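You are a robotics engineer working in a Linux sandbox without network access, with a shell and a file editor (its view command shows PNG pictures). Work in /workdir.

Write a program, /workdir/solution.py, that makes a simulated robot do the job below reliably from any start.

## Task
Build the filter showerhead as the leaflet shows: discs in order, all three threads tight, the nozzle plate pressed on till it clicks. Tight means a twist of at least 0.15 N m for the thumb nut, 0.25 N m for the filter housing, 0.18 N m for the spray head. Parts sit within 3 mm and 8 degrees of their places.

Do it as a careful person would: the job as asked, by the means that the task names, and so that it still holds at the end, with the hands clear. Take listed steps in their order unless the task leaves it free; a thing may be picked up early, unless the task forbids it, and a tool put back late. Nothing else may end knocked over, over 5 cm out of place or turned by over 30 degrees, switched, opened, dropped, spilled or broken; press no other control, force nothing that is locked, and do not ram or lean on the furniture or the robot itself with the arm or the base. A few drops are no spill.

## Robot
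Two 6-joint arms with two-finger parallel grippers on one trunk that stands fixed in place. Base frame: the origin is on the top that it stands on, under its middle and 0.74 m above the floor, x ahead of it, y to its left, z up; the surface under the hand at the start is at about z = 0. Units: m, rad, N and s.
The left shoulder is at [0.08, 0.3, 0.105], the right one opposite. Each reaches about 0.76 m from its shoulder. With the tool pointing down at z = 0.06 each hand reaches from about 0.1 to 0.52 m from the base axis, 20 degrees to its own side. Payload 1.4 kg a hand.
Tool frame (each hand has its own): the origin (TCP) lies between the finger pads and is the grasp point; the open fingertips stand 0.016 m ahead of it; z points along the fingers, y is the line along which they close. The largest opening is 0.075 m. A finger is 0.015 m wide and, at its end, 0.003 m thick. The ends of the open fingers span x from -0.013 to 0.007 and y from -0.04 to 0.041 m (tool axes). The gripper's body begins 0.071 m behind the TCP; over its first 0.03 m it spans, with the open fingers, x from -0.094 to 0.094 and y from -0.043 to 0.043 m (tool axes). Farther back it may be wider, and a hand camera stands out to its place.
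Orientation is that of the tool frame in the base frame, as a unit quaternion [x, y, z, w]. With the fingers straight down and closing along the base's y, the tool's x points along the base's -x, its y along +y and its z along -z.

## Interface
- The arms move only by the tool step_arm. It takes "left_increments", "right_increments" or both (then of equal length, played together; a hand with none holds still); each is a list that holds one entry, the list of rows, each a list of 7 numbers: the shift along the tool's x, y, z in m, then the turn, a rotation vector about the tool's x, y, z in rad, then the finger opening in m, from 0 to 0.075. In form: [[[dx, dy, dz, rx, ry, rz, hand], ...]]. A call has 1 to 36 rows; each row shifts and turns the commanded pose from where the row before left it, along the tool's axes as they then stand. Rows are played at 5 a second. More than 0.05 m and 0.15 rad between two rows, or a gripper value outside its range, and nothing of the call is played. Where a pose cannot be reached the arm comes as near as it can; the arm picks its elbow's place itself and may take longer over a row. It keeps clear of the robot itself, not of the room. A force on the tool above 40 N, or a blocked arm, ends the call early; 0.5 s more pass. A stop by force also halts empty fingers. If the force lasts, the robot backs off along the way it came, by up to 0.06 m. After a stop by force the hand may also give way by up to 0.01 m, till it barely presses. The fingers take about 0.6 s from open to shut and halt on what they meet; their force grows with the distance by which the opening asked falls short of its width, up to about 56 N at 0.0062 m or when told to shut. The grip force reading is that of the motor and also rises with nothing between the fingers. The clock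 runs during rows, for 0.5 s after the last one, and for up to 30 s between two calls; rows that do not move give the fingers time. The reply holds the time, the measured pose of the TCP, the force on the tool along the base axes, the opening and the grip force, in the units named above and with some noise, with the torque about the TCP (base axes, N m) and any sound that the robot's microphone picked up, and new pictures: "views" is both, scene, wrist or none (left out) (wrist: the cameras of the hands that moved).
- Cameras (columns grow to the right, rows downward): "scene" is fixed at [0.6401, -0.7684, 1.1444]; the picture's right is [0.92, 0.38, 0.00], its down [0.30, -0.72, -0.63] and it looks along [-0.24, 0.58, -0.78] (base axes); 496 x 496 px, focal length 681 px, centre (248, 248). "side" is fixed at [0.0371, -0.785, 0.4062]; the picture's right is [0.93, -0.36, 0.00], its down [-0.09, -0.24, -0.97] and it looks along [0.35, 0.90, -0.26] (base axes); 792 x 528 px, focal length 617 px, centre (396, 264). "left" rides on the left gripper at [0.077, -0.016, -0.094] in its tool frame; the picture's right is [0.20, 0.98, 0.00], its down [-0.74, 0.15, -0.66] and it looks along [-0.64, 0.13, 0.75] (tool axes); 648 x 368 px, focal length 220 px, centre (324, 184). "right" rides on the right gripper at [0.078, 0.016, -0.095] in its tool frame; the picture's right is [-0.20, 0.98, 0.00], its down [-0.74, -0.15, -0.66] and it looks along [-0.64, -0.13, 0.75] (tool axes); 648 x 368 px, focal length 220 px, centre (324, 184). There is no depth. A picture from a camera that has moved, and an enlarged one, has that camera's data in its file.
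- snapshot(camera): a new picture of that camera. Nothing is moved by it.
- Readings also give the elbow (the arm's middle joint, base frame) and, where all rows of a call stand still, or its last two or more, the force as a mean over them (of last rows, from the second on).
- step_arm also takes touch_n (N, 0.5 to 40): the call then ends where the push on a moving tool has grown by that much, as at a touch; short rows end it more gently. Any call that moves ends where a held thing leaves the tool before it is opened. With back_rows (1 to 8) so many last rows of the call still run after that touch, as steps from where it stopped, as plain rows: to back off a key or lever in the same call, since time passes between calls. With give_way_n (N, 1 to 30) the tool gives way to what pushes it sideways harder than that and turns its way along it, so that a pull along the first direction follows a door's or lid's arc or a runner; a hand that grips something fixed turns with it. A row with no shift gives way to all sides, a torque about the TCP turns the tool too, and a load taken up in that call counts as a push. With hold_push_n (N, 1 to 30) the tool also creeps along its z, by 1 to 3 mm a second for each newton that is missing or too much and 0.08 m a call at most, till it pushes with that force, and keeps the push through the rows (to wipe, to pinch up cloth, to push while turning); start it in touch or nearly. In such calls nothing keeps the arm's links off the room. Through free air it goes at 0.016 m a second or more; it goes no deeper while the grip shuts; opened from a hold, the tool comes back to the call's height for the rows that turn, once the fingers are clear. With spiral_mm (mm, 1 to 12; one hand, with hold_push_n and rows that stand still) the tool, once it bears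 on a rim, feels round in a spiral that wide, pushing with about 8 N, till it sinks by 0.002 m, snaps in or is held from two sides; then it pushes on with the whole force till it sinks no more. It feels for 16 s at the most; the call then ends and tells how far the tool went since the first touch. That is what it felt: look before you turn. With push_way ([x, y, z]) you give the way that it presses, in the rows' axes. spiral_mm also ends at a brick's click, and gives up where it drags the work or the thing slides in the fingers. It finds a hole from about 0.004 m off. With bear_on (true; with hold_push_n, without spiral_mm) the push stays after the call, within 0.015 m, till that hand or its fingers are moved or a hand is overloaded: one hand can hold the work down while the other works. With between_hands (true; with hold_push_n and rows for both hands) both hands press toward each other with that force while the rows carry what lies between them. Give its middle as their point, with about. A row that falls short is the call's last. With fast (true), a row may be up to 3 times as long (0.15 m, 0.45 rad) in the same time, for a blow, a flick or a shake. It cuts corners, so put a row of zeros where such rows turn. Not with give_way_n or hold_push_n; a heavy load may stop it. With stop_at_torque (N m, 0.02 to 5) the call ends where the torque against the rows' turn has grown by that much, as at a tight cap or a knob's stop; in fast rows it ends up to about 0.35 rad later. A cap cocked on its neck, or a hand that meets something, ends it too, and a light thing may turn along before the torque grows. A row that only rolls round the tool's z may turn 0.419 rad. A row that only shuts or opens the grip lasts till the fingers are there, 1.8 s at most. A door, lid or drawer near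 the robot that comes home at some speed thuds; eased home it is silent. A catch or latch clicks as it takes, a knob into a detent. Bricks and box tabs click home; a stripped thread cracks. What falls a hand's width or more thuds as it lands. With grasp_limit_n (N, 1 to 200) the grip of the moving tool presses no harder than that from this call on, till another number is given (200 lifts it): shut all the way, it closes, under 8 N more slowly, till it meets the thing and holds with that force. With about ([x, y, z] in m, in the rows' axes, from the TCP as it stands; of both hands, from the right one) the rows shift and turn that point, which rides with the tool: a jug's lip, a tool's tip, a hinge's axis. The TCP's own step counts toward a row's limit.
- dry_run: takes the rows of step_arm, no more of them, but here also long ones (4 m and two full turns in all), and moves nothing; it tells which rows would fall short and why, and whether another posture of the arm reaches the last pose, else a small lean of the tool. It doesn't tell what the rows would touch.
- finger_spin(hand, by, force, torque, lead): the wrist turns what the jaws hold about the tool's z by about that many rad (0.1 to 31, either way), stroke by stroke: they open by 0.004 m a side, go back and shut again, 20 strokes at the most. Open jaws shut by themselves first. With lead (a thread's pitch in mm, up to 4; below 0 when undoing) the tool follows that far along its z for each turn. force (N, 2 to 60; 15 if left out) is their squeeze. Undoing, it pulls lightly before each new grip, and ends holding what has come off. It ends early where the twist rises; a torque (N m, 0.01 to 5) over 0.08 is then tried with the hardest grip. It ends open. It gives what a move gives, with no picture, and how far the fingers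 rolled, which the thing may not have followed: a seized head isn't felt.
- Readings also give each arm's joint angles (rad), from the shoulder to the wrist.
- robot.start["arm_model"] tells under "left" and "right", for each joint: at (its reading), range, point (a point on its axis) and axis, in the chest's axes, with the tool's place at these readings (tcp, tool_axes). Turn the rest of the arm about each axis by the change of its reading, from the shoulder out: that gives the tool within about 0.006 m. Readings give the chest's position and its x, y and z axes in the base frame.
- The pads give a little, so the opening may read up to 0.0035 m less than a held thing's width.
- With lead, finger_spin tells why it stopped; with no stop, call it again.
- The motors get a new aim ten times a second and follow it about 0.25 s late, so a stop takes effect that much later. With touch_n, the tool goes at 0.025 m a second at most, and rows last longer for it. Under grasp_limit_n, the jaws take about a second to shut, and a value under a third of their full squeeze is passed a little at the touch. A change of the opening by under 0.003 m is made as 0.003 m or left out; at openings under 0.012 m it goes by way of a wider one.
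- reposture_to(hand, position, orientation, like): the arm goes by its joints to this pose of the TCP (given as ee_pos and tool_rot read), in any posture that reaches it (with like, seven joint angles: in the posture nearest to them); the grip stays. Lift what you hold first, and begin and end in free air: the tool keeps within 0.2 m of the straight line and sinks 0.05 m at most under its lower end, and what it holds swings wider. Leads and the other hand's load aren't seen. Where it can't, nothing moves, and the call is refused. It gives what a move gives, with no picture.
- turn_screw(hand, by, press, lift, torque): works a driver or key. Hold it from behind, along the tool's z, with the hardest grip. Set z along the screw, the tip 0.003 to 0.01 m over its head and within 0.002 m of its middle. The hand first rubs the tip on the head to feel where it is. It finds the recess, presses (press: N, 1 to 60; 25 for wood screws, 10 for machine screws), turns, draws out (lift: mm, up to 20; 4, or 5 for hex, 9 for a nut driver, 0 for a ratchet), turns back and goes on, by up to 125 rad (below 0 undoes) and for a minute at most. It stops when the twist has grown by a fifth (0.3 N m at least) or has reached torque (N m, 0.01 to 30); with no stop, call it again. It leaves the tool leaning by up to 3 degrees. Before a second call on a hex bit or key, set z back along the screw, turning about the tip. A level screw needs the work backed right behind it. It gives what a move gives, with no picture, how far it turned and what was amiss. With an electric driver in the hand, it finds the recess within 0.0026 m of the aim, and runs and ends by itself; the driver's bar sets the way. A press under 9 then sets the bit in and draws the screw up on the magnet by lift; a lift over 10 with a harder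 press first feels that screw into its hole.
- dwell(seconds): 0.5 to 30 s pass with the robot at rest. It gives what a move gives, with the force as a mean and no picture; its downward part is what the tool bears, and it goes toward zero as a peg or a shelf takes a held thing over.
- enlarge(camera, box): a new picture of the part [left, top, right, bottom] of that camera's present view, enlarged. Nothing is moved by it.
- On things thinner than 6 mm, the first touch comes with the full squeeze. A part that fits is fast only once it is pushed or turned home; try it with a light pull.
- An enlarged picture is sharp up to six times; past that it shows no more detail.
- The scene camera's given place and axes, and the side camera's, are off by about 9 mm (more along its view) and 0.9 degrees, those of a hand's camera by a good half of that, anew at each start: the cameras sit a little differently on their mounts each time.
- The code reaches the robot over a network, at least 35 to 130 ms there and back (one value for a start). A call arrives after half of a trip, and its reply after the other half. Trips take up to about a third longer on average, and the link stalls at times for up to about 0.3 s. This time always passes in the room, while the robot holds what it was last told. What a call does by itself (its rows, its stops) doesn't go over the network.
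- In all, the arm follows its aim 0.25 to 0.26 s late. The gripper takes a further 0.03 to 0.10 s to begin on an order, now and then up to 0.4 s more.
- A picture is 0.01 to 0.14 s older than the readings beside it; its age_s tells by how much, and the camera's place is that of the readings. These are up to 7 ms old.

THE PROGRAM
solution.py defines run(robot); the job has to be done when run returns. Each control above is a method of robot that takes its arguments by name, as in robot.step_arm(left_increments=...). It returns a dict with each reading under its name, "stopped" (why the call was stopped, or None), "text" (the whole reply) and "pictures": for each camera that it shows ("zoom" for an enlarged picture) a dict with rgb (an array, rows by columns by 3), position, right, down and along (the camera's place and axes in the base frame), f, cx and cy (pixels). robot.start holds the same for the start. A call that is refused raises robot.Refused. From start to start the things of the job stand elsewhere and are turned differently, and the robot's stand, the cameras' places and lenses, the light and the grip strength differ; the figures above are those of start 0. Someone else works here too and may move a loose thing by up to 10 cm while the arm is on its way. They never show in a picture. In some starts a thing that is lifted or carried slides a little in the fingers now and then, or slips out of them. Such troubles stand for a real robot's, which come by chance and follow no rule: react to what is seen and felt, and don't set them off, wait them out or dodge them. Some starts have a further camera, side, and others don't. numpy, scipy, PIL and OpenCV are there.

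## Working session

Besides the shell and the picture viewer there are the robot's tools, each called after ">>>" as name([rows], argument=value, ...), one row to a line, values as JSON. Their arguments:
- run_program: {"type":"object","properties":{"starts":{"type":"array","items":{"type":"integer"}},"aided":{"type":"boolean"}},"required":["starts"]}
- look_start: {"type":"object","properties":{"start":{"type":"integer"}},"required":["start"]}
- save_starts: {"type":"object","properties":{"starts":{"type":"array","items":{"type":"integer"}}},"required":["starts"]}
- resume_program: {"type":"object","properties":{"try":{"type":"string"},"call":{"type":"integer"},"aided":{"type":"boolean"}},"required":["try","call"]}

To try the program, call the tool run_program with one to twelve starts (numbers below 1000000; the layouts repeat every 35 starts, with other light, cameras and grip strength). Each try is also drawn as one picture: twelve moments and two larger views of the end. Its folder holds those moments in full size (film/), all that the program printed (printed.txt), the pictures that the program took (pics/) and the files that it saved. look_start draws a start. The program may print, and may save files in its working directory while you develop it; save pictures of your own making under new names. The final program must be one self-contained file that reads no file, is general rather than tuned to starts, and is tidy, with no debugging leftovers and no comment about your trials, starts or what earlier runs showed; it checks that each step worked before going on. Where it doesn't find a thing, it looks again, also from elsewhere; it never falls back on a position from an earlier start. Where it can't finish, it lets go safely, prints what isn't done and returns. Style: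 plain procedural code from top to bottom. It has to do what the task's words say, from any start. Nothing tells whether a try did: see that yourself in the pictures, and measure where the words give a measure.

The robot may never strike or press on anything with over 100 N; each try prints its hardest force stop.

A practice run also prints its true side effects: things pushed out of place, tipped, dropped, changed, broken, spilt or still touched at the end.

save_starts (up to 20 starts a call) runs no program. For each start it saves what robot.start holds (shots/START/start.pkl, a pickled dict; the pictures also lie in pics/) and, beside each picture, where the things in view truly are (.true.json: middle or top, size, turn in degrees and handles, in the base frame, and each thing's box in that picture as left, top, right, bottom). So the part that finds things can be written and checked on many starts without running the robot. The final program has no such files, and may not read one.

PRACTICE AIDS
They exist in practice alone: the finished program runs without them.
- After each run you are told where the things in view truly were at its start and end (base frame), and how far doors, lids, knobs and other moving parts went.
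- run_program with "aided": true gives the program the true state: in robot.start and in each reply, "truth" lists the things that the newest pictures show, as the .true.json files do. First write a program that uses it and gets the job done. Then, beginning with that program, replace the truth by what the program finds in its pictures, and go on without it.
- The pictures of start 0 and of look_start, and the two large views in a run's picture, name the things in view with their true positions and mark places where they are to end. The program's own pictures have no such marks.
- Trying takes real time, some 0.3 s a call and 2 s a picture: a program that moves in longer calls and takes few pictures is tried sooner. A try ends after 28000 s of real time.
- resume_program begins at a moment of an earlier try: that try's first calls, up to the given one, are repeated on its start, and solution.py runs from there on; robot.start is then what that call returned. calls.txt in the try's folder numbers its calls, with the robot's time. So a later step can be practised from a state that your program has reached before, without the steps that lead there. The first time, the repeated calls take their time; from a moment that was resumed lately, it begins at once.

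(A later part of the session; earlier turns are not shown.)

View /workdir/runs/004_start1/pics/001_zoom.png

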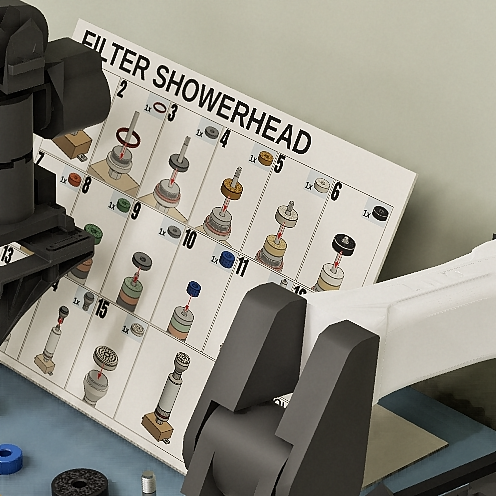

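View /workdir/pics/scenes0.png

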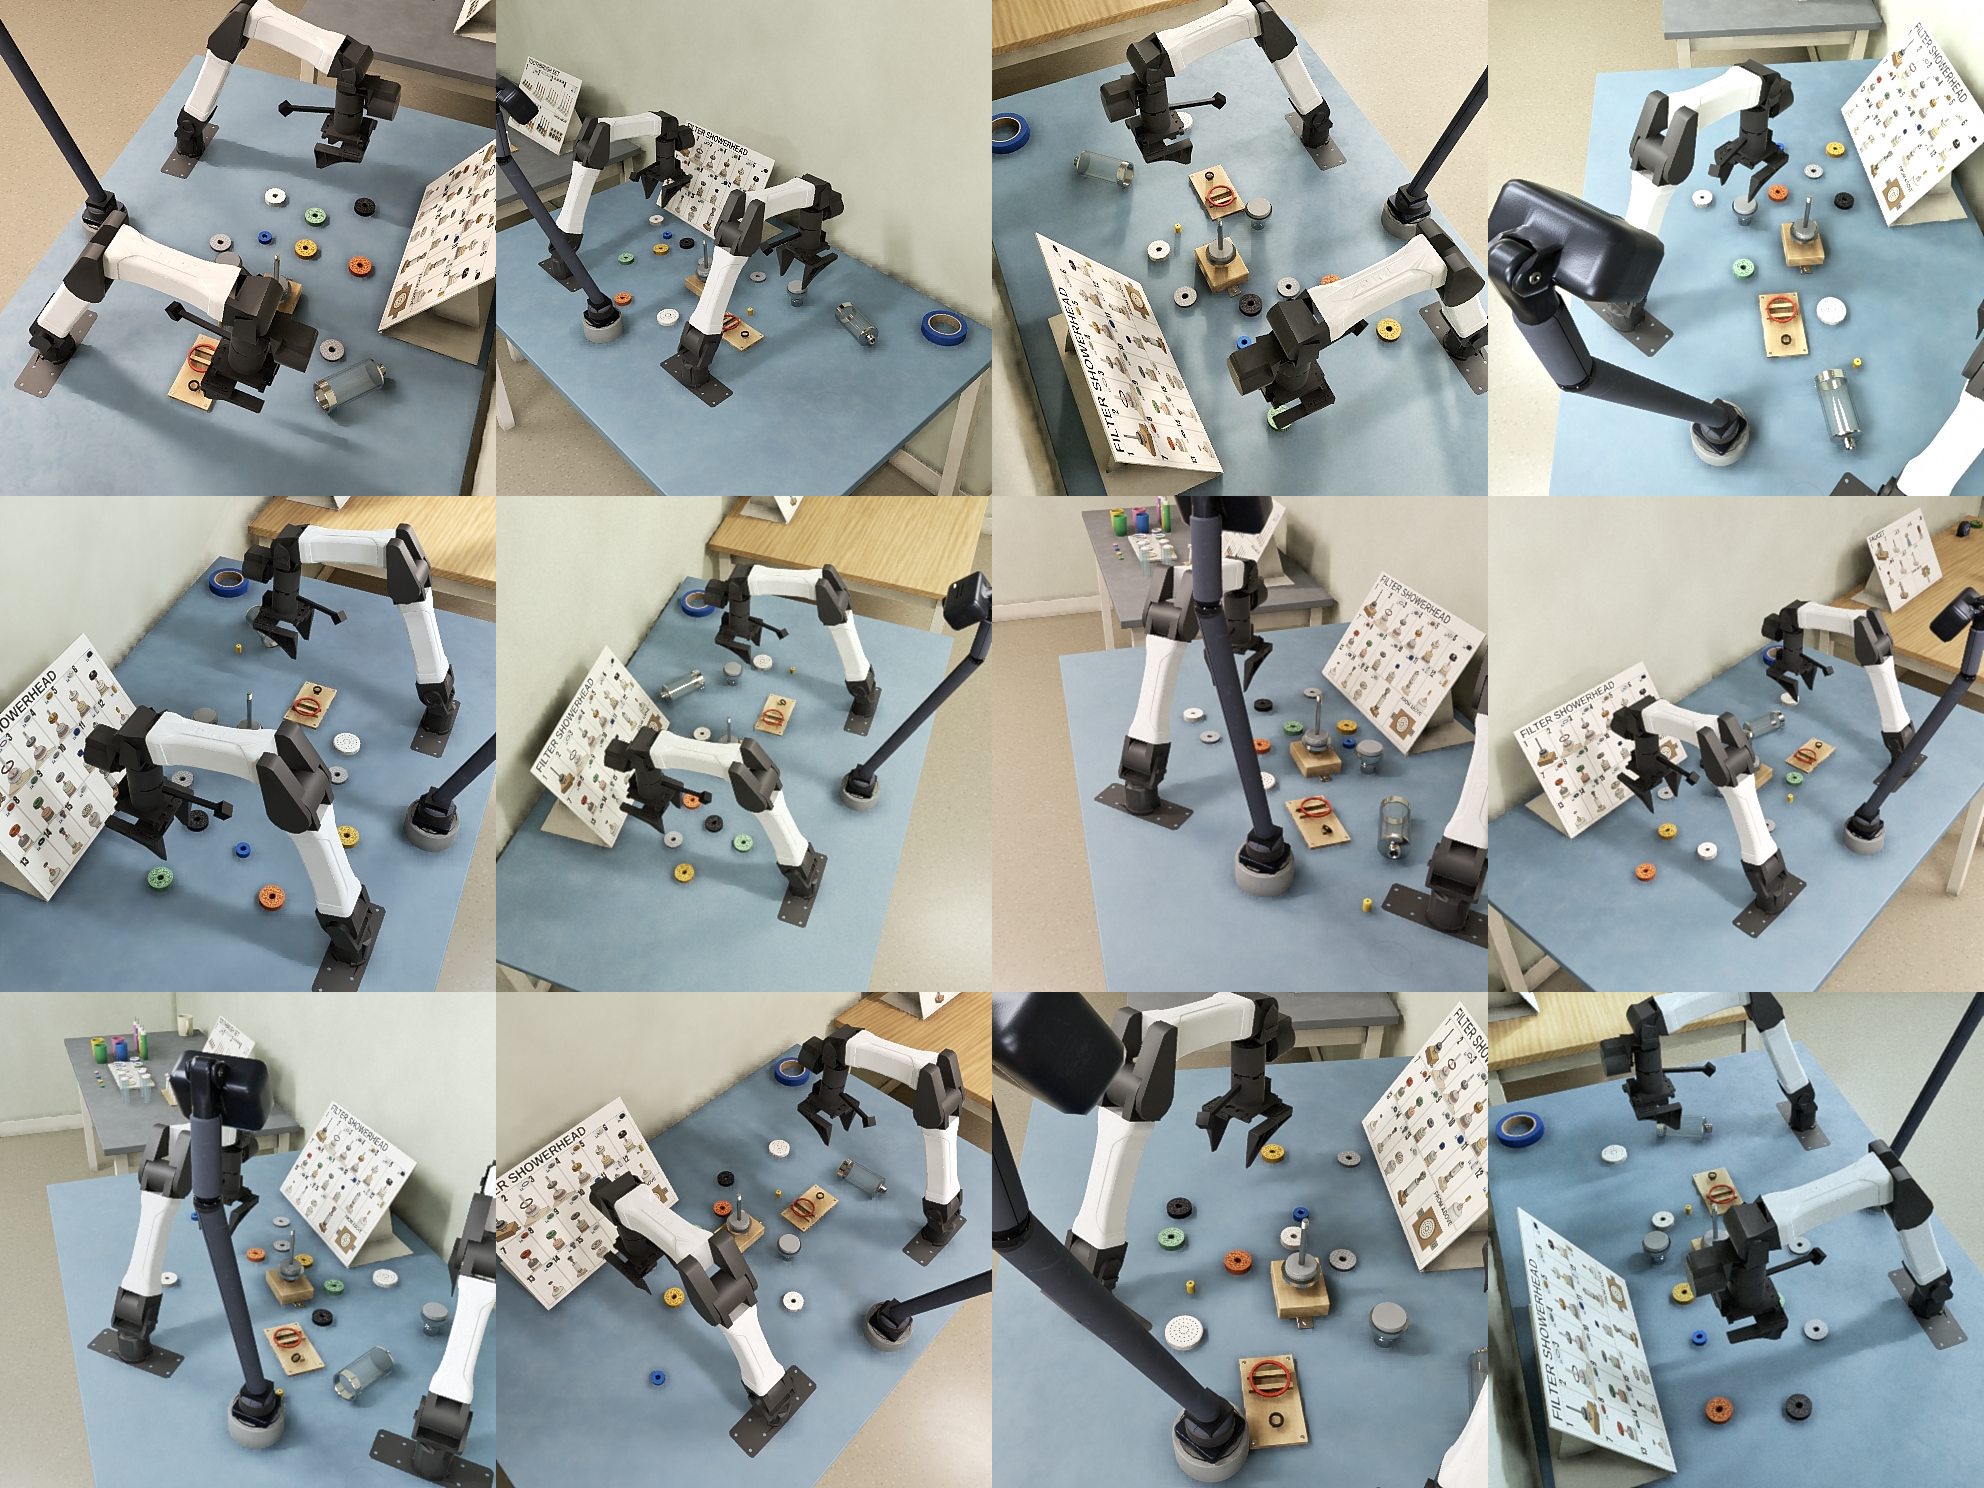

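```bash
cd /workdir; cat > solution.py <<'E'
import numpy as np, cv2
from PIL import Image
def proj(p,X):
    d=np.asarray(X)-p['position']
    z=d@p['along']
    return np.stack([p['cx']+p['f']*(d@p['right'])/z,p['cy']+p['f']*(d@p['down'])/z],-1)
def run(robot):
    T={t['name']:t for t in robot.start['truth']}
    L=T['leaflet']
    c=np.array(L['centre']); a=np.radians(L['yaw'])
    u=np.array([np.cos(a),np.sin(a),0]); n=np.array([-np.sin(a),np.cos(a),0])
    def P(s,t):
        return c+np.multiply.outer(s*0.21,u)+np.multiply.outer(t*0.0965,n)+np.multiply.outer(t*0.1325,[0,0,1.])
    S,Tt=np.meshgrid(np.linspace(-1.1,1.1,1848),np.linspace(1.15,-1.15,1500))
    X=P(S,Tt)
    for cam in ['scene']:
        p=robot.start['pictures'][cam]
        uv=proj(p,X)
        x0,y0=np.maximum(uv.reshape(-1,2).min(0),0); x1,y1=np.minimum(uv.reshape(-1,2).max(0),495)
        out=np.zeros(X.shape,np.uint8)
        for x in np.arange(x0,x1,78):
            for y in np.arange(y0,y1,78):
                xx=int(min(x,496-83)); yy=int(min(y,496-83))
                z=robot.enlarge(camera=cam,box=[xx,yy,xx+83,yy+83])['pictures']['zoom']
                m=proj(z,X).astype(np.float32)
                im=cv2.remap(z['rgb'],m[...,0],m[...,1],cv2.INTER_CUBIC)
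                ok=(m>3).all(-1)&(m<492).all(-1)
                out[ok]=im[ok]
        Image.fromarray(out).save('leaf.png')
E
python3 - <<'E'
import json,numpy as np
for i in range(35):
    T=json.load(open(f'/workdir/shots/{i}/pics/000_scene.true.json'))['things']
    print(i,' '.join(f"{t['name'].split()[0][:4] if t['name']!='filter housing' else 'HOUS'}({t['centre'][0]*100:.0f},{t['centre'][1]*100:.0f}{','+str(int(t['yaw'])) if t['name'] in('filter housing','leaflet','housing seal') else ''})" for t in T))
E
```

```text
0 hous(33,-22,-85) mesh(55,-11) copp(42,10) calc(31,22) carb(50,27) clay(54,10) zeol(41,20) mesh(25,5) flow(33,-13) rubb(34,-28) thum(33,10) HOUS(60,-17,79) spra(30,-2) nozz(43,-16) leaf(72,18,-90)
1 hous(24,-22,-90) mesh(39,5) copp(33,19) calc(43,34) carb(41,17) clay(11,7) zeol(23,23) mesh(45,-11) flow(32,-22) rubb(24,-28) thum(40,25) HOUS(46,-46,-77) spra(44,-27) nozz(15,-8) leaf(59,22,-91) mask(63,-61)
2 hous(34,-22,-90) mesh(31,5) copp(17,22) calc(51,-14) carb(39,6) clay(22,8) zeol(44,29) mesh(50,-2) flow(46,-18) rubb(34,-28) thum(44,13) HOUS(55,-39,-13) spra(29,-12) nozz(33,-48) leaf(67,13,-90)
3 hous(26,7,-135) mesh(56,46) copp(74,25) calc(39,40) carb(60,14) clay(52,27) zeol(30,19) mesh(64,25) flow(27,-11) rubb(22,2) thum(65,37) HOUS(16,-14,-101) spra(41,28) nozz(34,-1) mask(26,-49)
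4 hous(34,-22,-90) mesh(21,-6) copp(14,9) calc(32,-1) carb(42,17) clay(22,27) zeol(42,32) mesh(50,9) flow(58,-35) rubb(34,-28) thum(31,20) HOUS(55,-45,-12) spra(52,-5) nozz(22,-15) leaf(68,23,-89)
5 hous(29,-16,-90) copp(34,37) calc(46,-5) carb(32,21) clay(40,17) zeol(23,24) mesh(40,29) flow(30,-37) rubb(28,-23) thum(48,19) HOUS(58,-18,85) spra(45,-27) nozz(39,-38) leaf(64,16,-86) mask(68,-56)
6 hous(20,-1,-131) mesh(33,31) copp(52,5) calc(40,40) carb(52,27) clay(35,19) zeol(46,16) mesh(64,19) flow(1,-18) rubb(15,-5) thum(46,2) HOUS(19,-17,-133) spra(39,-5) nozz(23,13) mask(19,-56) leaf(69,-0,-131)
7 hous(29,-16,-90) mesh(22,12) copp(39,29) calc(27,28) carb(49,2) clay(34,42) zeol(26,-7) mesh(50,19) flow(22,-0) rubb(29,-23) HOUS(46,-18,103) spra(38,9) nozz(50,-38) leaf(66,25,-91) mask(68,-56)
8 hous(22,3,-135) mesh(55,18) copp(51,11) calc(29,37) carb(33,-1) clay(48,22) zeol(44,0) mesh(66,23) flow(8,-1) rubb(18,-0) thum(57,45) HOUS(19,-14,7) spra(40,-23) nozz(53,-9) mask(23,-52) leaf(75,9,-134)
9 hous(35,-12,-89) mesh(34,20) copp(39,28) calc(19,9) carb(56,-5) clay(50,2) zeol(50,13) mesh(51,26) flow(43,-11) rubb(34,-18) thum(28,43) HOUS(29,-30,-145) spra(28,1) nozz(54,-24) leaf(68,30,-86) mask(73,-51)
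10 hous(12,-0,-135) mesh(39,5) copp(55,31) calc(38,14) carb(31,35) clay(28,18) zeol(24,30) mesh(63,18) flow(18,20) rubb(8,-5) thum(44,16) HOUS(30,-26,57) spra(30,-9) nozz(11,15) leaf(67,1,-135) mask(12,-56)
11 hous(34,-12,-90) mesh(29,28) copp(50,11) calc(48,-9) carb(38,42) clay(52,38) zeol(34,19) mesh(23,7) flow(42,-10) rubb(34,-18) thum(50,22) HOUS(35,-36,-175) spra(52,0) nozz(53,-34) leaf(71,24,-92) mask(73,-51)
12 hous(34,-12,-90) mesh(52,9) copp(14,21) calc(44,18) carb(42,38) clay(45,30) zeol(27,11) mesh(32,20) flow(28,-5) rubb(34,-18) thum(50,0) HOUS(55,-13,-96) spra(34,-4) nozz(44,-27) leaf(66,38,-85) mask(73,-51)
13 hous(35,-22,-93) mesh(52,14) copp(49,33) calc(32,11) carb(45,24) clay(22,8) zeol(30,21) mesh(31,-5) flow(57,-16) rubb(34,-28) thum(54,22) HOUS(20,-41,137) spra(52,1) nozz(49,-12) leaf(70,14,-91)
14 hous(29,-16,-90) mesh(37,-13) copp(27,21) calc(26,-5) carb(34,40) clay(20,37) zeol(44,19) mesh(40,31) flow(53,-3) rubb(30,-23) thum(37,22) HOUS(60,-37,-82) spra(24,4) nozz(46,-20) leaf(66,27,-91) mask(68,-56)
15 hous(34,-12,-90) mesh(22,16) copp(51,36) calc(25,24) carb(35,17) clay(45,18) zeol(54,6) mesh(27,7) flow(46,-17) rubb(34,-18) thum(48,25) HOUS(48,-37,-103) spra(52,-6) nozz(30,-3) leaf(71,27,-90) mask(73,-51)
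16 hous(23,-4,-135) mesh(33,10) copp(49,12) calc(52,29) carb(43,19) clay(56,7) zeol(48,-10) mesh(60,18) flow(40,-19) rubb(18,-8) thum(59,34) HOUS(33,-9,-9) spra(29,-19) nozz(15,-22) mask(23,-59) leaf(74,-4,-136)
17 hous(34,-22,-90) mesh(51,17) copp(51,4) calc(26,11) carb(51,-3) clay(39,17) zeol(46,27) mesh(21,32) flow(46,-36) rubb(35,-28) thum(42,6) HOUS(55,-19,170) spra(27,-1) nozz(22,-39) leaf(71,20,-89)
18 hous(29,-16,-90) mesh(38,14) copp(22,4) calc(20,-8) carb(48,9) clay(27,11) zeol(30,35) mesh(42,32) flow(29,-34) rubb(30,-23) thum(48,2) HOUS(46,-16,-3) spra(42,-32) nozz(19,-17) leaf(65,20,-87) mask(68,-56)
19 hous(34,-22,-89) mesh(54,-2) copp(53,23) calc(26,22) carb(26,1) clay(27,10) zeol(54,13) mesh(45,18) flow(43,-48) rubb(34,-28) thum(41,7) HOUS(45,-29,-54) spra(17,-7) nozz(57,-17) leaf(70,18,-91)
20 hous(34,-22,-90) mesh(51,7) copp(48,17) calc(42,34) carb(27,-5) clay(18,-0) zeol(52,24) mesh(52,-8) flow(32,-3) rubb(34,-28) thum(35,22) HOUS(54,-36,5) spra(23,-33) nozz(65,-15) leaf(70,15,-93)
21 hous(29,-16,-90) mesh(26,15) copp(18,19) calc(26,28) carb(47,24) clay(28,7) zeol(23,-1) mesh(40,-16) flow(43,-29) rubb(29,-23) thum(49,16) HOUS(56,-37,64) spra(34,15) nozz(57,-0) leaf(65,29,-94) mask(68,-56)
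22 hous(29,-16,-90) mesh(37,14) copp(27,16) calc(30,24) carb(47,-5) clay(33,32) zeol(48,22) mesh(46,13) flow(54,-5) rubb(28,-23) thum(25,-2) HOUS(51,-42,-59) spra(37,-40) nozz(53,-24) leaf(66,21,-92) mask(68,-56)
23 hous(34,-22,-89) mesh(28,20) copp(39,22) calc(22,30) carb(29,7) clay(38,14) zeol(46,-19) mesh(47,12) flow(31,-2) rubb(34,-28) thum(48,4) HOUS(42,-42,172) spra(45,-29) nozz(24,-3) leaf(68,20,-93)
24 hous(19,4,-90) mesh(28,53) copp(23,35) calc(25,45) carb(1,49) clay(16,60) zeol(33,23) mesh(11,18) flow(36,4) rubb(18,-3) thum(32,39) HOUS(28,-13,-109) spra(32,10) nozz(42,6) leaf(50,36,-88) mask(58,-36)
25 hous(26,7,-135) mesh(54,23) copp(67,40) calc(55,35) carb(40,23) clay(45,52) zeol(53,10) mesh(45,-5) flow(34,14) rubb(22,3) thum(49,30) HOUS(30,-1,-130) spra(24,29) nozz(51,-11) mask(26,-49) leaf(81,14,-129)
26 hous(19,0,-134) mesh(55,29) copp(61,13) calc(48,4) carb(23,12) clay(36,39) zeol(40,25) mesh(59,21) flow(30,-7) rubb(15,-5) thum(32,15) HOUS(29,-36,-90) spra(44,-12) nozz(30,-20) mask(19,-56) leaf(76,4,-137)
27 hous(34,-12,-86) mesh(27,34) copp(48,25) calc(20,7) carb(31,14) clay(38,35) zeol(45,17) mesh(52,9) flow(24,-3) rubb(34,-18) thum(38,23) HOUS(43,-27,-82) spra(33,-0) nozz(53,-1) leaf(70,22,-91) mask(73,-51)
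28 hous(23,-4,-135) mesh(24,12) copp(32,18) calc(53,22) carb(48,12) clay(59,12) zeol(56,32) mesh(60,25) flow(43,-15) rubb(18,-8) thum(48,-13) HOUS(36,-23,-146) spra(31,5) nozz(8,-15) mask(23,-59) leaf(74,-2,-132)
29 hous(12,-0,-135) mesh(47,10) copp(31,36) calc(44,24) carb(38,3) clay(21,28) zeol(14,13) mesh(50,30) flow(6,12) rubb(8,-5) thum(51,16) HOUS(22,-4,-60) spra(26,-12) nozz(1,-12) leaf(70,5,-132) mask(12,-56)
30 hous(16,3,-135) mesh(29,21) copp(37,36) calc(38,24) carb(44,10) clay(53,19) zeol(57,41) mesh(48,31) flow(7,-4) rubb(11,-1) thum(16,15) HOUS(29,-17,-101) spra(37,1) nozz(23,-7) leaf(69,5,-133) mask(16,-52)
31 hous(29,-16,-90) mesh(40,35) copp(20,17) calc(43,14) carb(20,35) clay(22,28) zeol(35,25) mesh(20,-7) flow(43,2) rubb(29,-23) thum(50,18) HOUS(37,-42,-179) spra(18,4) nozz(52,-31) leaf(64,28,-90) mask(68,-56)
32 hous(29,-7,-91) mesh(45,0) copp(29,18) calc(13,21) carb(47,47) clay(39,24) zeol(49,36) mesh(24,40) flow(35,-20) rubb(29,-13) thum(34,32) HOUS(48,13,-45) spra(44,-34) nozz(54,-16) leaf(66,31,-88) mask(68,-46)
33 hous(24,3,-88) mesh(15,19) copp(28,46) calc(26,34) carb(18,27) clay(18,53) zeol(26,55) mesh(40,4) flow(48,11) thum(39,13) HOUS(53,-12,-68) spra(38,-10) nozz(31,-22) leaf(57,39,-92) mask(63,-36)
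34 hous(29,-16,-90) mesh(45,4) copp(28,38) calc(21,11) carb(36,-11) clay(38,14) zeol(46,22) mesh(58,-2) flow(44,-2) rubb(29,-23) thum(27,18) HOUS(35,-42,-178) spra(25,2) nozz(49,-17) leaf(62,28,-90) mask(68,-56)
```

>>> run_program(starts=[3,6,8], aided=true)

```text
start 3: the program crashed; ended at 0 s after 0 calls; force stops 0; side effects: none; picture: runs/005_start3/film.png
truly, at the start (base frame, m): housing seal middle [0.265, 0.067, 0.02], turned -135.0 degrees; mesh screen middle [0.555, 0.459, 0.004], turned -16.0 degrees; copper filter disc middle [0.74, 0.249, 0.007], turned -42.0 degrees; calcium filter disc middle [0.394, 0.397, 0.007], turned -140.0 degrees; carbon filter disc middle [0.605, 0.135, 0.007], turned -70.0 degrees; clay filter disc middle [0.524, 0.27, 0.007], turned -133.0 degrees; zeolite filter disc middle [0.3, 0.194, 0.007], turned 58.0 degrees; mesh screen middle [0.641, 0.248, 0.004], turned -117.0 degrees; flow limiter middle [0.267, -0.111, 0.01], turned 127.0 degrees; rubber washer middle [0.217, 0.02, 0.019], turned -132.0 degrees; thumb nut middle [0.652, 0.366, 0.007], turned 66.0 degrees; filter housing middle [0.161, -0.137, 0.029], turned -101.0 degrees; spray head middle [0.409, 0.28, 0.031], turned -140.0 degrees; nozzle plate middle [0.335, -0.009, 0.007], turned 178.0 degrees; masking tape middle [0.262, -0.488, 0.013], turned -140.0 degrees
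truly, at the end (base frame, m): housing seal middle [0.265, 0.067, 0.02], turned -135.0 degrees; mesh screen middle [0.555, 0.459, 0.004], turned -16.0 degrees; copper filter disc middle [0.74, 0.249, 0.007], turned -42.0 degrees; calcium filter disc middle [0.394, 0.397, 0.007], turned -140.0 degrees; carbon filter disc middle [0.605, 0.135, 0.007], turned -70.0 degrees; clay filter disc middle [0.524, 0.27, 0.007], turned -133.0 degrees; zeolite filter disc middle [0.3, 0.194, 0.007], turned 58.0 degrees; mesh screen middle [0.641, 0.248, 0.004], turned -117.0 degrees; flow limiter middle [0.267, -0.111, 0.01], turned 127.0 degrees; rubber washer middle [0.217, 0.02, 0.019], turned -132.0 degrees; thumb nut middle [0.652, 0.366, 0.007], turned 66.0 degrees; filter housing middle [0.161, -0.137, 0.029], turned -101.0 degrees; spray head middle [0.409, 0.28, 0.031], turned -140.0 degrees; nozzle plate middle [0.335, -0.009, 0.007], turned 178.0 degrees; masking tape middle [0.262, -0.488, 0.013], turned -140.0 degrees
Traceback (most recent call last):
  File "solution.py", line 9, in run
    L=T['leaflet']
      ~^^^^^^^^^^^
KeyError: 'leaflet'

start 6: the program ran to its end; ended at 3 s after 9 calls; force stops 0; side effects: none; picture: runs/005_start6/film.png
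truly, at the start (base frame, m): housing seal middle [0.198, -0.009, 0.02], turned -131.0 degrees; mesh screen middle [0.334, 0.312, 0.004], turned 43.0 degrees; copper filter disc middle [0.522, 0.054, 0.007], turned -78.0 degrees; calcium filter disc middle [0.396, 0.396, 0.007], turned 35.0 degrees; carbon filter disc middle [0.52, 0.272, 0.007], turned 69.0 degrees; clay filter disc middle [0.353, 0.193, 0.007], turned -97.0 degrees; zeolite filter disc middle [0.457, 0.162, 0.007], turned 99.0 degrees; mesh screen middle [0.639, 0.193, 0.004], turned -101.0 degrees; flow limiter middle [0.012, -0.182, 0.01], turned -26.0 degrees; rubber washer middle [0.152, -0.052, 0.016], turned -142.0 degrees; thumb nut middle [0.46, 0.025, 0.007], turned -117.0 degrees; filter housing middle [0.194, -0.166, 0.029], turned -133.0 degrees; spray head middle [0.389, -0.046, 0.031], turned -71.0 degrees; nozzle plate middle [0.234, 0.129, 0.007], turned 30.0 degrees; masking tape middle [0.191, -0.559, 0.013], turned -140.0 degrees; leaflet middle [0.691, -0.003, 0.133], turned -131.0 degrees
truly, at the end (base frame, m): housing seal middle [0.198, -0.009, 0.02], turned -131.0 degrees; mesh screen middle [0.334, 0.312, 0.004], turned 43.0 degrees; copper filter disc middle [0.522, 0.054, 0.007], turned -78.0 degrees; calcium filter disc middle [0.396, 0.396, 0.007], turned 35.0 degrees; carbon filter disc middle [0.52, 0.272, 0.007], turned 69.0 degrees; clay filter disc middle [0.353, 0.193, 0.007], turned -97.0 degrees; zeolite filter disc middle [0.457, 0.162, 0.007], turned 99.0 degrees; mesh screen middle [0.639, 0.193, 0.004], turned -101.0 degrees; flow limiter middle [0.012, -0.182, 0.01], turned -26.0 degrees; rubber washer middle [0.152, -0.052, 0.016], turned -142.0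 degrees; thumb nut middle [0.46, 0.025, 0.007], turned -117.0 degrees; filter housing middle [0.194, -0.166, 0.029], turned -133.0 degrees; spray head middle [0.389, -0.046, 0.031], turned -71.0 degrees; nozzle plate middle [0.234, 0.129, 0.007], turned 30.0 degrees; masking tape middle [0.191, -0.559, 0.013], turned -140.0 degrees; leaflet middle [0.691, -0.003, 0.133], turned -131.0 degrees

start 8: the program ran to its end; ended at 3 s after 9 calls; force stops 0; side effects: none; picture: runs/005_start8/film.png
truly, at the start (base frame, m): housing seal middle [0.221, 0.032, 0.02], turned -135.0 degrees; mesh screen middle [0.55, 0.181, 0.004], turned 110.0 degrees; copper filter disc middle [0.509, 0.107, 0.007], turned -24.0 degrees; calcium filter disc middle [0.291, 0.366, 0.007], turned -157.0 degrees; carbon filter disc middle [0.328, -0.007, 0.007], turned -65.0 degrees; clay filter disc middle [0.48, 0.224, 0.007], turned -45.0 degrees; zeolite filter disc middle [0.443, 0.005, 0.007], turned -59.0 degrees; mesh screen middle [0.658, 0.23, 0.004], turned 46.0 degrees; flow limiter middle [0.078, -0.013, 0.01], turned -9.0 degrees; rubber washer middle [0.178, -0.005, 0.016], turned -140.0 degrees; thumb nut middle [0.574, 0.45, 0.007], turned 56.0 degrees; filter housing middle [0.193, -0.145, 0.029], turned 7.0 degrees; spray head middle [0.397, -0.23, 0.031], turned -95.0 degrees; nozzle plate middle [0.534, -0.094, 0.007], turned 2.0 degrees; masking tape middle [0.226, -0.523, 0.013], turned -140.0 degrees; leaflet middle [0.752, 0.089, 0.133], turned -134.0 degrees
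truly, at the end (base frame, m): housing seal middle [0.221, 0.032, 0.02], turned -135.0 degrees; mesh screen middle [0.55, 0.181, 0.004], turned 110.0 degrees; copper filter disc middle [0.509, 0.107, 0.007], turned -24.0 degrees; calcium filter disc middle [0.291, 0.366, 0.007], turned -157.0 degrees; carbon filter disc middle [0.328, -0.007, 0.007], turned -65.0 degrees; clay filter disc middle [0.48, 0.224, 0.007], turned -45.0 degrees; zeolite filter disc middle [0.443, 0.005, 0.007], turned -59.0 degrees; mesh screen middle [0.658, 0.23, 0.004], turned 46.0 degrees; flow limiter middle [0.078, -0.013, 0.01], turned -9.0 degrees; rubber washer middle [0.178, -0.005, 0.016], turned -140.0 degrees; thumb nut middle [0.574, 0.45, 0.007], turned 56.0 degrees; filter housing middle [0.193, -0.145, 0.029], turned 7.0 degrees; spray head middle [0.397, -0.23, 0.031], turned -95.0 degrees; nozzle plate middle [0.534, -0.094, 0.007], turned 2.0 degrees; masking tape middle [0.226, -0.523, 0.013], turned -140.0 degrees; leaflet middle [0.752, 0.089, 0.133], turned -134.0 degrees
```

View /workdir/runs/005_start6/leaf.png

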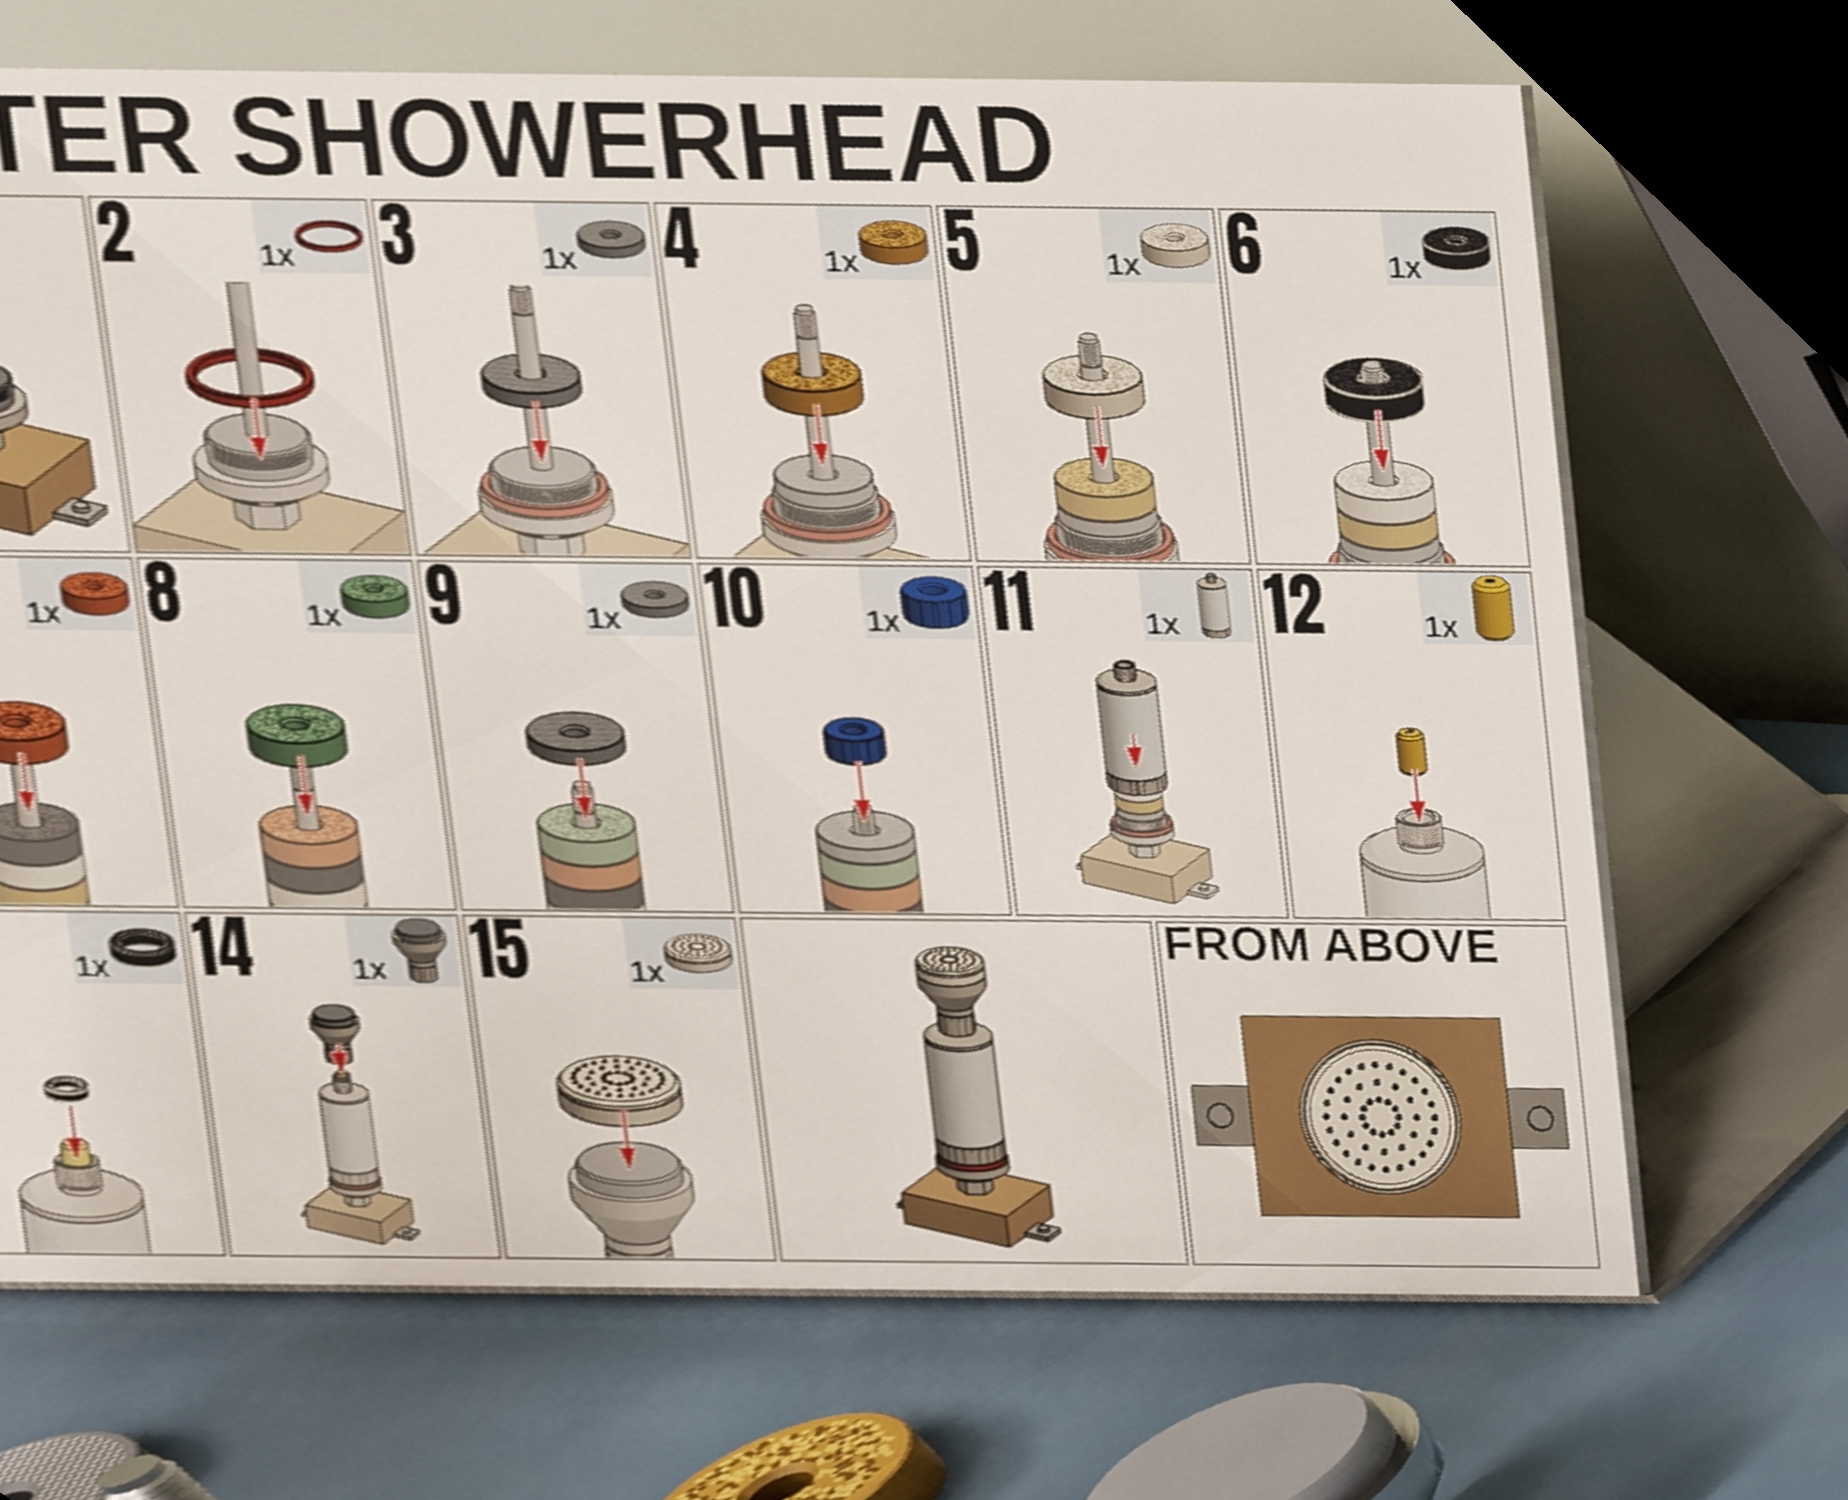

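```bash
cd /workdir; cat > tools.py <<'E'
import numpy as np, cv2, pickle, json
from PIL import Image
def proj(p,X):
    d=np.asarray(X,float)-p['position']
    z=d@p['along']
    return np.stack([p['cx']+p['f']*(d@p['right'])/z,p['cy']+p['f']*(d@p['down'])/z],-1)
def load(i):
    s=pickle.load(open(f'/workdir/shots/{i}/start.pkl','rb'))
    T={}
    for c in s['pictures']:
        for t in json.load(open(f'/workdir/shots/{i}/pics/000_{c}.true.json'))['things']:
            T[(t['name'],tuple(t['centre']))]=t
    return s,list(T.values())
def loadpic(path):
    p=json.load(open(path.replace('.png','.json')))
    p={k:(np.array(v) if isinstance(v,list) else v) for k,v in p.items()}
    p['rgb']=np.array(Image.open(path).convert('RGB'))
    return p
def montage(ims,cols,path,scale=1):
    h=max(i.shape[0] for i in ims); w=max(i.shape[1] for i in ims)
    rows=(len(ims)+cols-1)//cols
    W=np.zeros((h*rows,w*cols,3),np.uint8)
    for j,i in enumerate(ims):
        if i.ndim==2: i=np.dstack([i]*3)
        W[(j//cols)*h:(j//cols)*h+i.shape[0],(j%cols)*w:(j%cols)*w+i.shape[1]]=i
    if scale!=1: W=cv2.resize(W,None,fx=scale,fy=scale,interpolation=cv2.INTER_AREA if scale<1 else cv2.INTER_CUBIC)
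    Image.fromarray(W).save(path)
E
python3 - <<'E'
from tools import *
ims=[]
for i in range(35):
    s,T=load(i)
    L=[t for t in T if t['name']=='leaflet']
    if not L: print(i,'none'); continue
    L=L[0]
    c=np.array(L['centre']); a=np.radians(L['yaw'])
    u=np.array([np.cos(a),np.sin(a),0]); n=np.array([-np.sin(a),np.cos(a),0])
    S,Tt=np.meshgrid(np.linspace(-1.1,1.1,300),np.linspace(1.1,-1.1,220))
    X=c+np.multiply.outer(S*0.21,u)+np.multiply.outer(Tt*0.065-0.03,n)+np.multiply.outer(Tt*0.1325,[0,0,1.])
    best=None
    for cam in ['scene','side']:
        if cam not in s['pictures']: continue
        p=s['pictures'][cam]
        m=proj(p,X).astype(np.float32)
        im=cv2.remap(p['rgb'],m[...,0],m[...,1],cv2.INTER_CUBIC)
        area=cv2.contourArea(m[[0,0,-1,-1],[0,-1,-1,0]])
        sc=(im.min(-1)>130).mean()*area**0.5*(1 if (p['position']-c)@(-n+[0,0,.5])>0 else 0)
        if best is None or sc>best[0]: best=(sc,im)
    ims.append(cv2.putText(best[1].copy(),str(i),(2,15),0,0.6,(255,0,0),2))
montage(ims,6,'pics/m.png')
print([i for i in range(35) if 'side' not in load(i)[0]['pictures']])
E
```

```text
3 none
[]
```

View /workdir/pics/m.png

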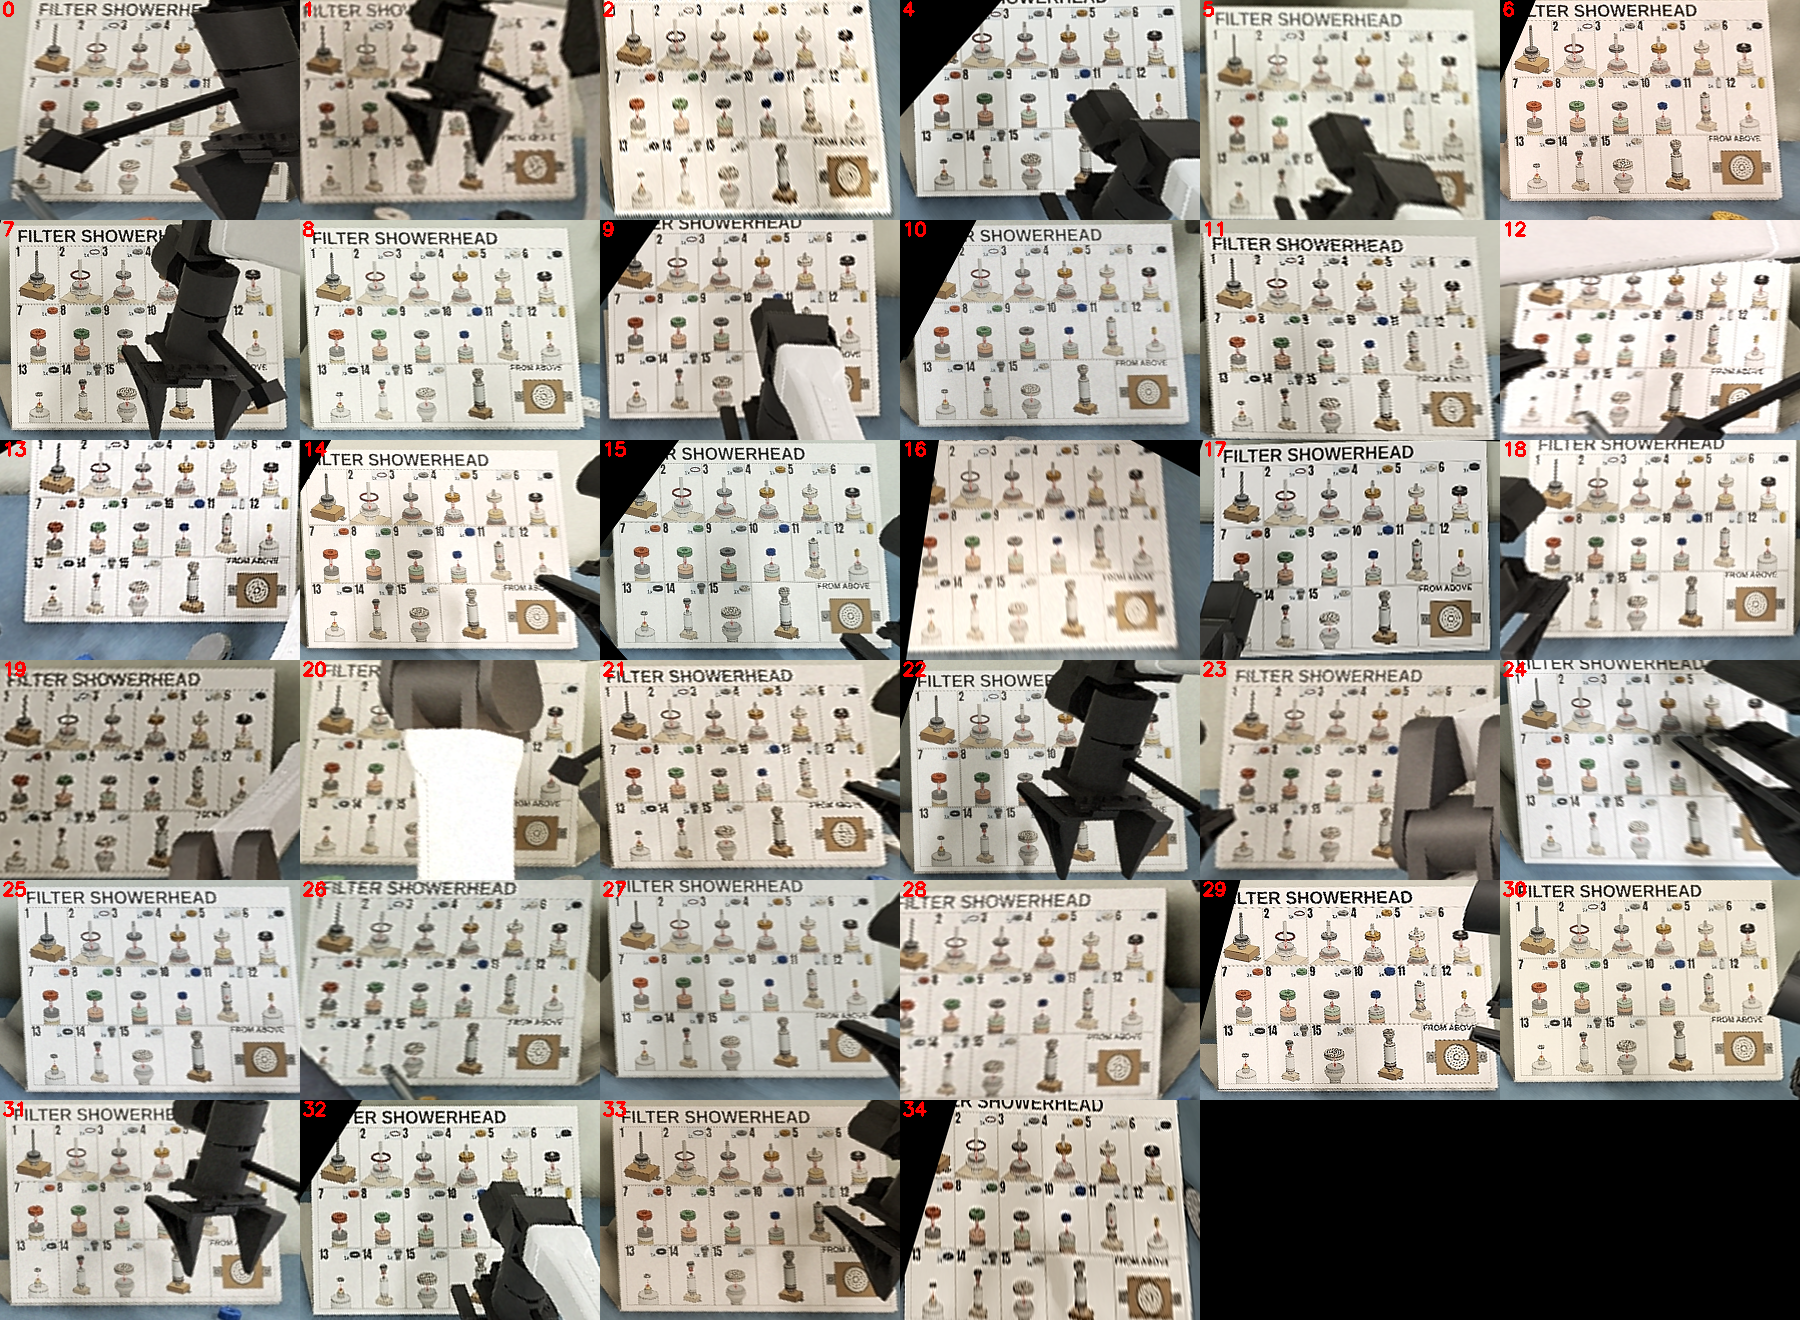

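```bash
cd /workdir; cat > solution.py <<'E'
import numpy as np, cv2
def run(robot):
    r=robot.step_arm(right_increments=[[[0.02,-0.025,-0.005,0,0,0,0.075]]*6],views='both')
    print(r['text'])
    robot.enlarge(camera='side',box=[340,265,565,415])
    robot.enlarge(camera='side',box=[410,380,590,500])
    robot.enlarge(camera='side',box=[540,335,690,435])
    robot.enlarge(camera='scene',box=[300,335,400,435])
    robot.enlarge(camera='scene',box=[150,325,250,425])
    robot.enlarge(camera='scene',box=[200,230,320,350])
E
```

```text
(no output)
```

>>> run_program(starts=[0])

```text
start 0: the program ran to its end; ended at 3 s after 7 calls; force stops 0; side effects: none; picture: runs/006_start0/film.png
truly, at the start (base frame, m): housing seal middle [0.332, -0.222, 0.019], turned -85.0 degrees; mesh screen middle [0.548, -0.107, 0.004], turned 136.0 degrees; copper filter disc middle [0.422, 0.104, 0.007], turned -140.0 degrees; calcium filter disc middle [0.309, 0.22, 0.007], turned 124.0 degrees; carbon filter disc middle [0.504, 0.269, 0.007], turned 155.0 degrees; clay filter disc middle [0.542, 0.103, 0.007], turned 165.0 degrees; zeolite filter disc middle [0.411, 0.199, 0.007], turned 30.0 degrees; mesh screen middle [0.247, 0.054, 0.004], turned -2.0 degrees; flow limiter middle [0.33, -0.131, 0.01], turned 85.0 degrees; rubber washer middle [0.34, -0.28, 0.02], turned -90.0 degrees; thumb nut middle [0.33, 0.102, 0.007], turned -65.0 degrees; filter housing middle [0.605, -0.172, 0.029], turned 79.0 degrees; spray head middle [0.299, -0.025, 0.031], turned 76.0 degrees; nozzle plate middle [0.427, -0.155, 0.007], turned -76.0 degrees; leaflet middle [0.715, 0.176, 0.133], turned -90.0 degrees
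truly, at the end (base frame, m): housing seal middle [0.332, -0.222, 0.019], turned -85.0 degrees; mesh screen middle [0.548, -0.107, 0.004], turned 136.0 degrees; copper filter disc middle [0.422, 0.104, 0.007], turned -140.0 degrees; calcium filter disc middle [0.309, 0.22, 0.007], turned 124.0 degrees; carbon filter disc middle [0.504, 0.269, 0.007], turned 155.0 degrees; clay filter disc middle [0.542, 0.103, 0.007], turned 165.0 degrees; zeolite filter disc middle [0.411, 0.199, 0.007], turned 30.0 degrees; mesh screen middle [0.247, 0.054, 0.004], turned -2.0 degrees; flow limiter middle [0.33, -0.131, 0.01], turned 85.0 degrees; rubber washer middle [0.34, -0.28, 0.02], turned -90.0 degrees; thumb nut middle [0.33, 0.102, 0.007], turned -65.0 degrees; filter housing middle [0.605, -0.172, 0.029], turned 79.0 degrees; spray head middle [0.299, -0.025, 0.031], turned 76.0 degrees; nozzle plate middle [0.427, -0.155, 0.007], turned -76.0 degrees; leaflet middle [0.715, 0.176, 0.133], turned -90.0 degrees
t: 1.8
left_ee_pos: [0.3922, 0.2963, 0.1151]
left_tool_rot: [-0.001, 1.0, -0.001, -0.011]
left_ft_force: [0.3, 0.7, 0.2]
left_moment: [0.0, -0.01, 0.01]
left_gripper_width: 0.075
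left_grasp_force: 0.0
left_joint angles: [0.009, 0.429, 0.0, 1.344, 1.391, 1.569, 0.01]
left_elbow: [0.19, 0.299, 0.345]
right_ee_pos: [0.2804, -0.4475, 0.1585]
right_tool_rot: [0.0, 1.0, -0.002, 0.002]
right_ft_force: [1.1, -0.7, -0.2]
right_moment: [-0.02, 0.01, -0.03]
right_gripper_width: 0.075
right_grasp_force: 0.1
right_joint angles: [-0.508, 0.119, 0.0, 1.567, 1.452, 1.573, -0.508]
right_elbow: [0.1051, -0.3248, 0.3671]
right joints allow a turn about the tool's z of: [2.793, -1.571]
chest position: [-0.0001, -0.0001, 0.1048]
chest axes: [[1.0, 0.0, 0.0], [0.0, 1.0, 0.0], [0.0, 0.0, 1.0]]
```

```bash
cd /workdir; ls runs/006_start0/pics; python3 - <<'E'
from tools import *
import glob
fs=sorted(glob.glob('runs/006_start0/pics/*zoom.png'))
montage([loadpic(f)['rgb'] for f in fs[:3]],2,'pics/m.png')
montage([loadpic(f)['rgb'] for f in fs[3:]],3,'pics/m2.png')
E
```

```text
000_left.json
000_left.png
000_right.json
000_right.png
000_scene.json
000_scene.png
000_side.json
000_side.png
001_right.json
001_right.png
001_scene.json
001_scene.png
002_zoom.json
002_zoom.png
003_zoom.json
003_zoom.png
004_zoom.json
004_zoom.png
005_zoom.json
005_zoom.png
006_zoom.json
006_zoom.png
007_zoom.json
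007_zoom.png
```

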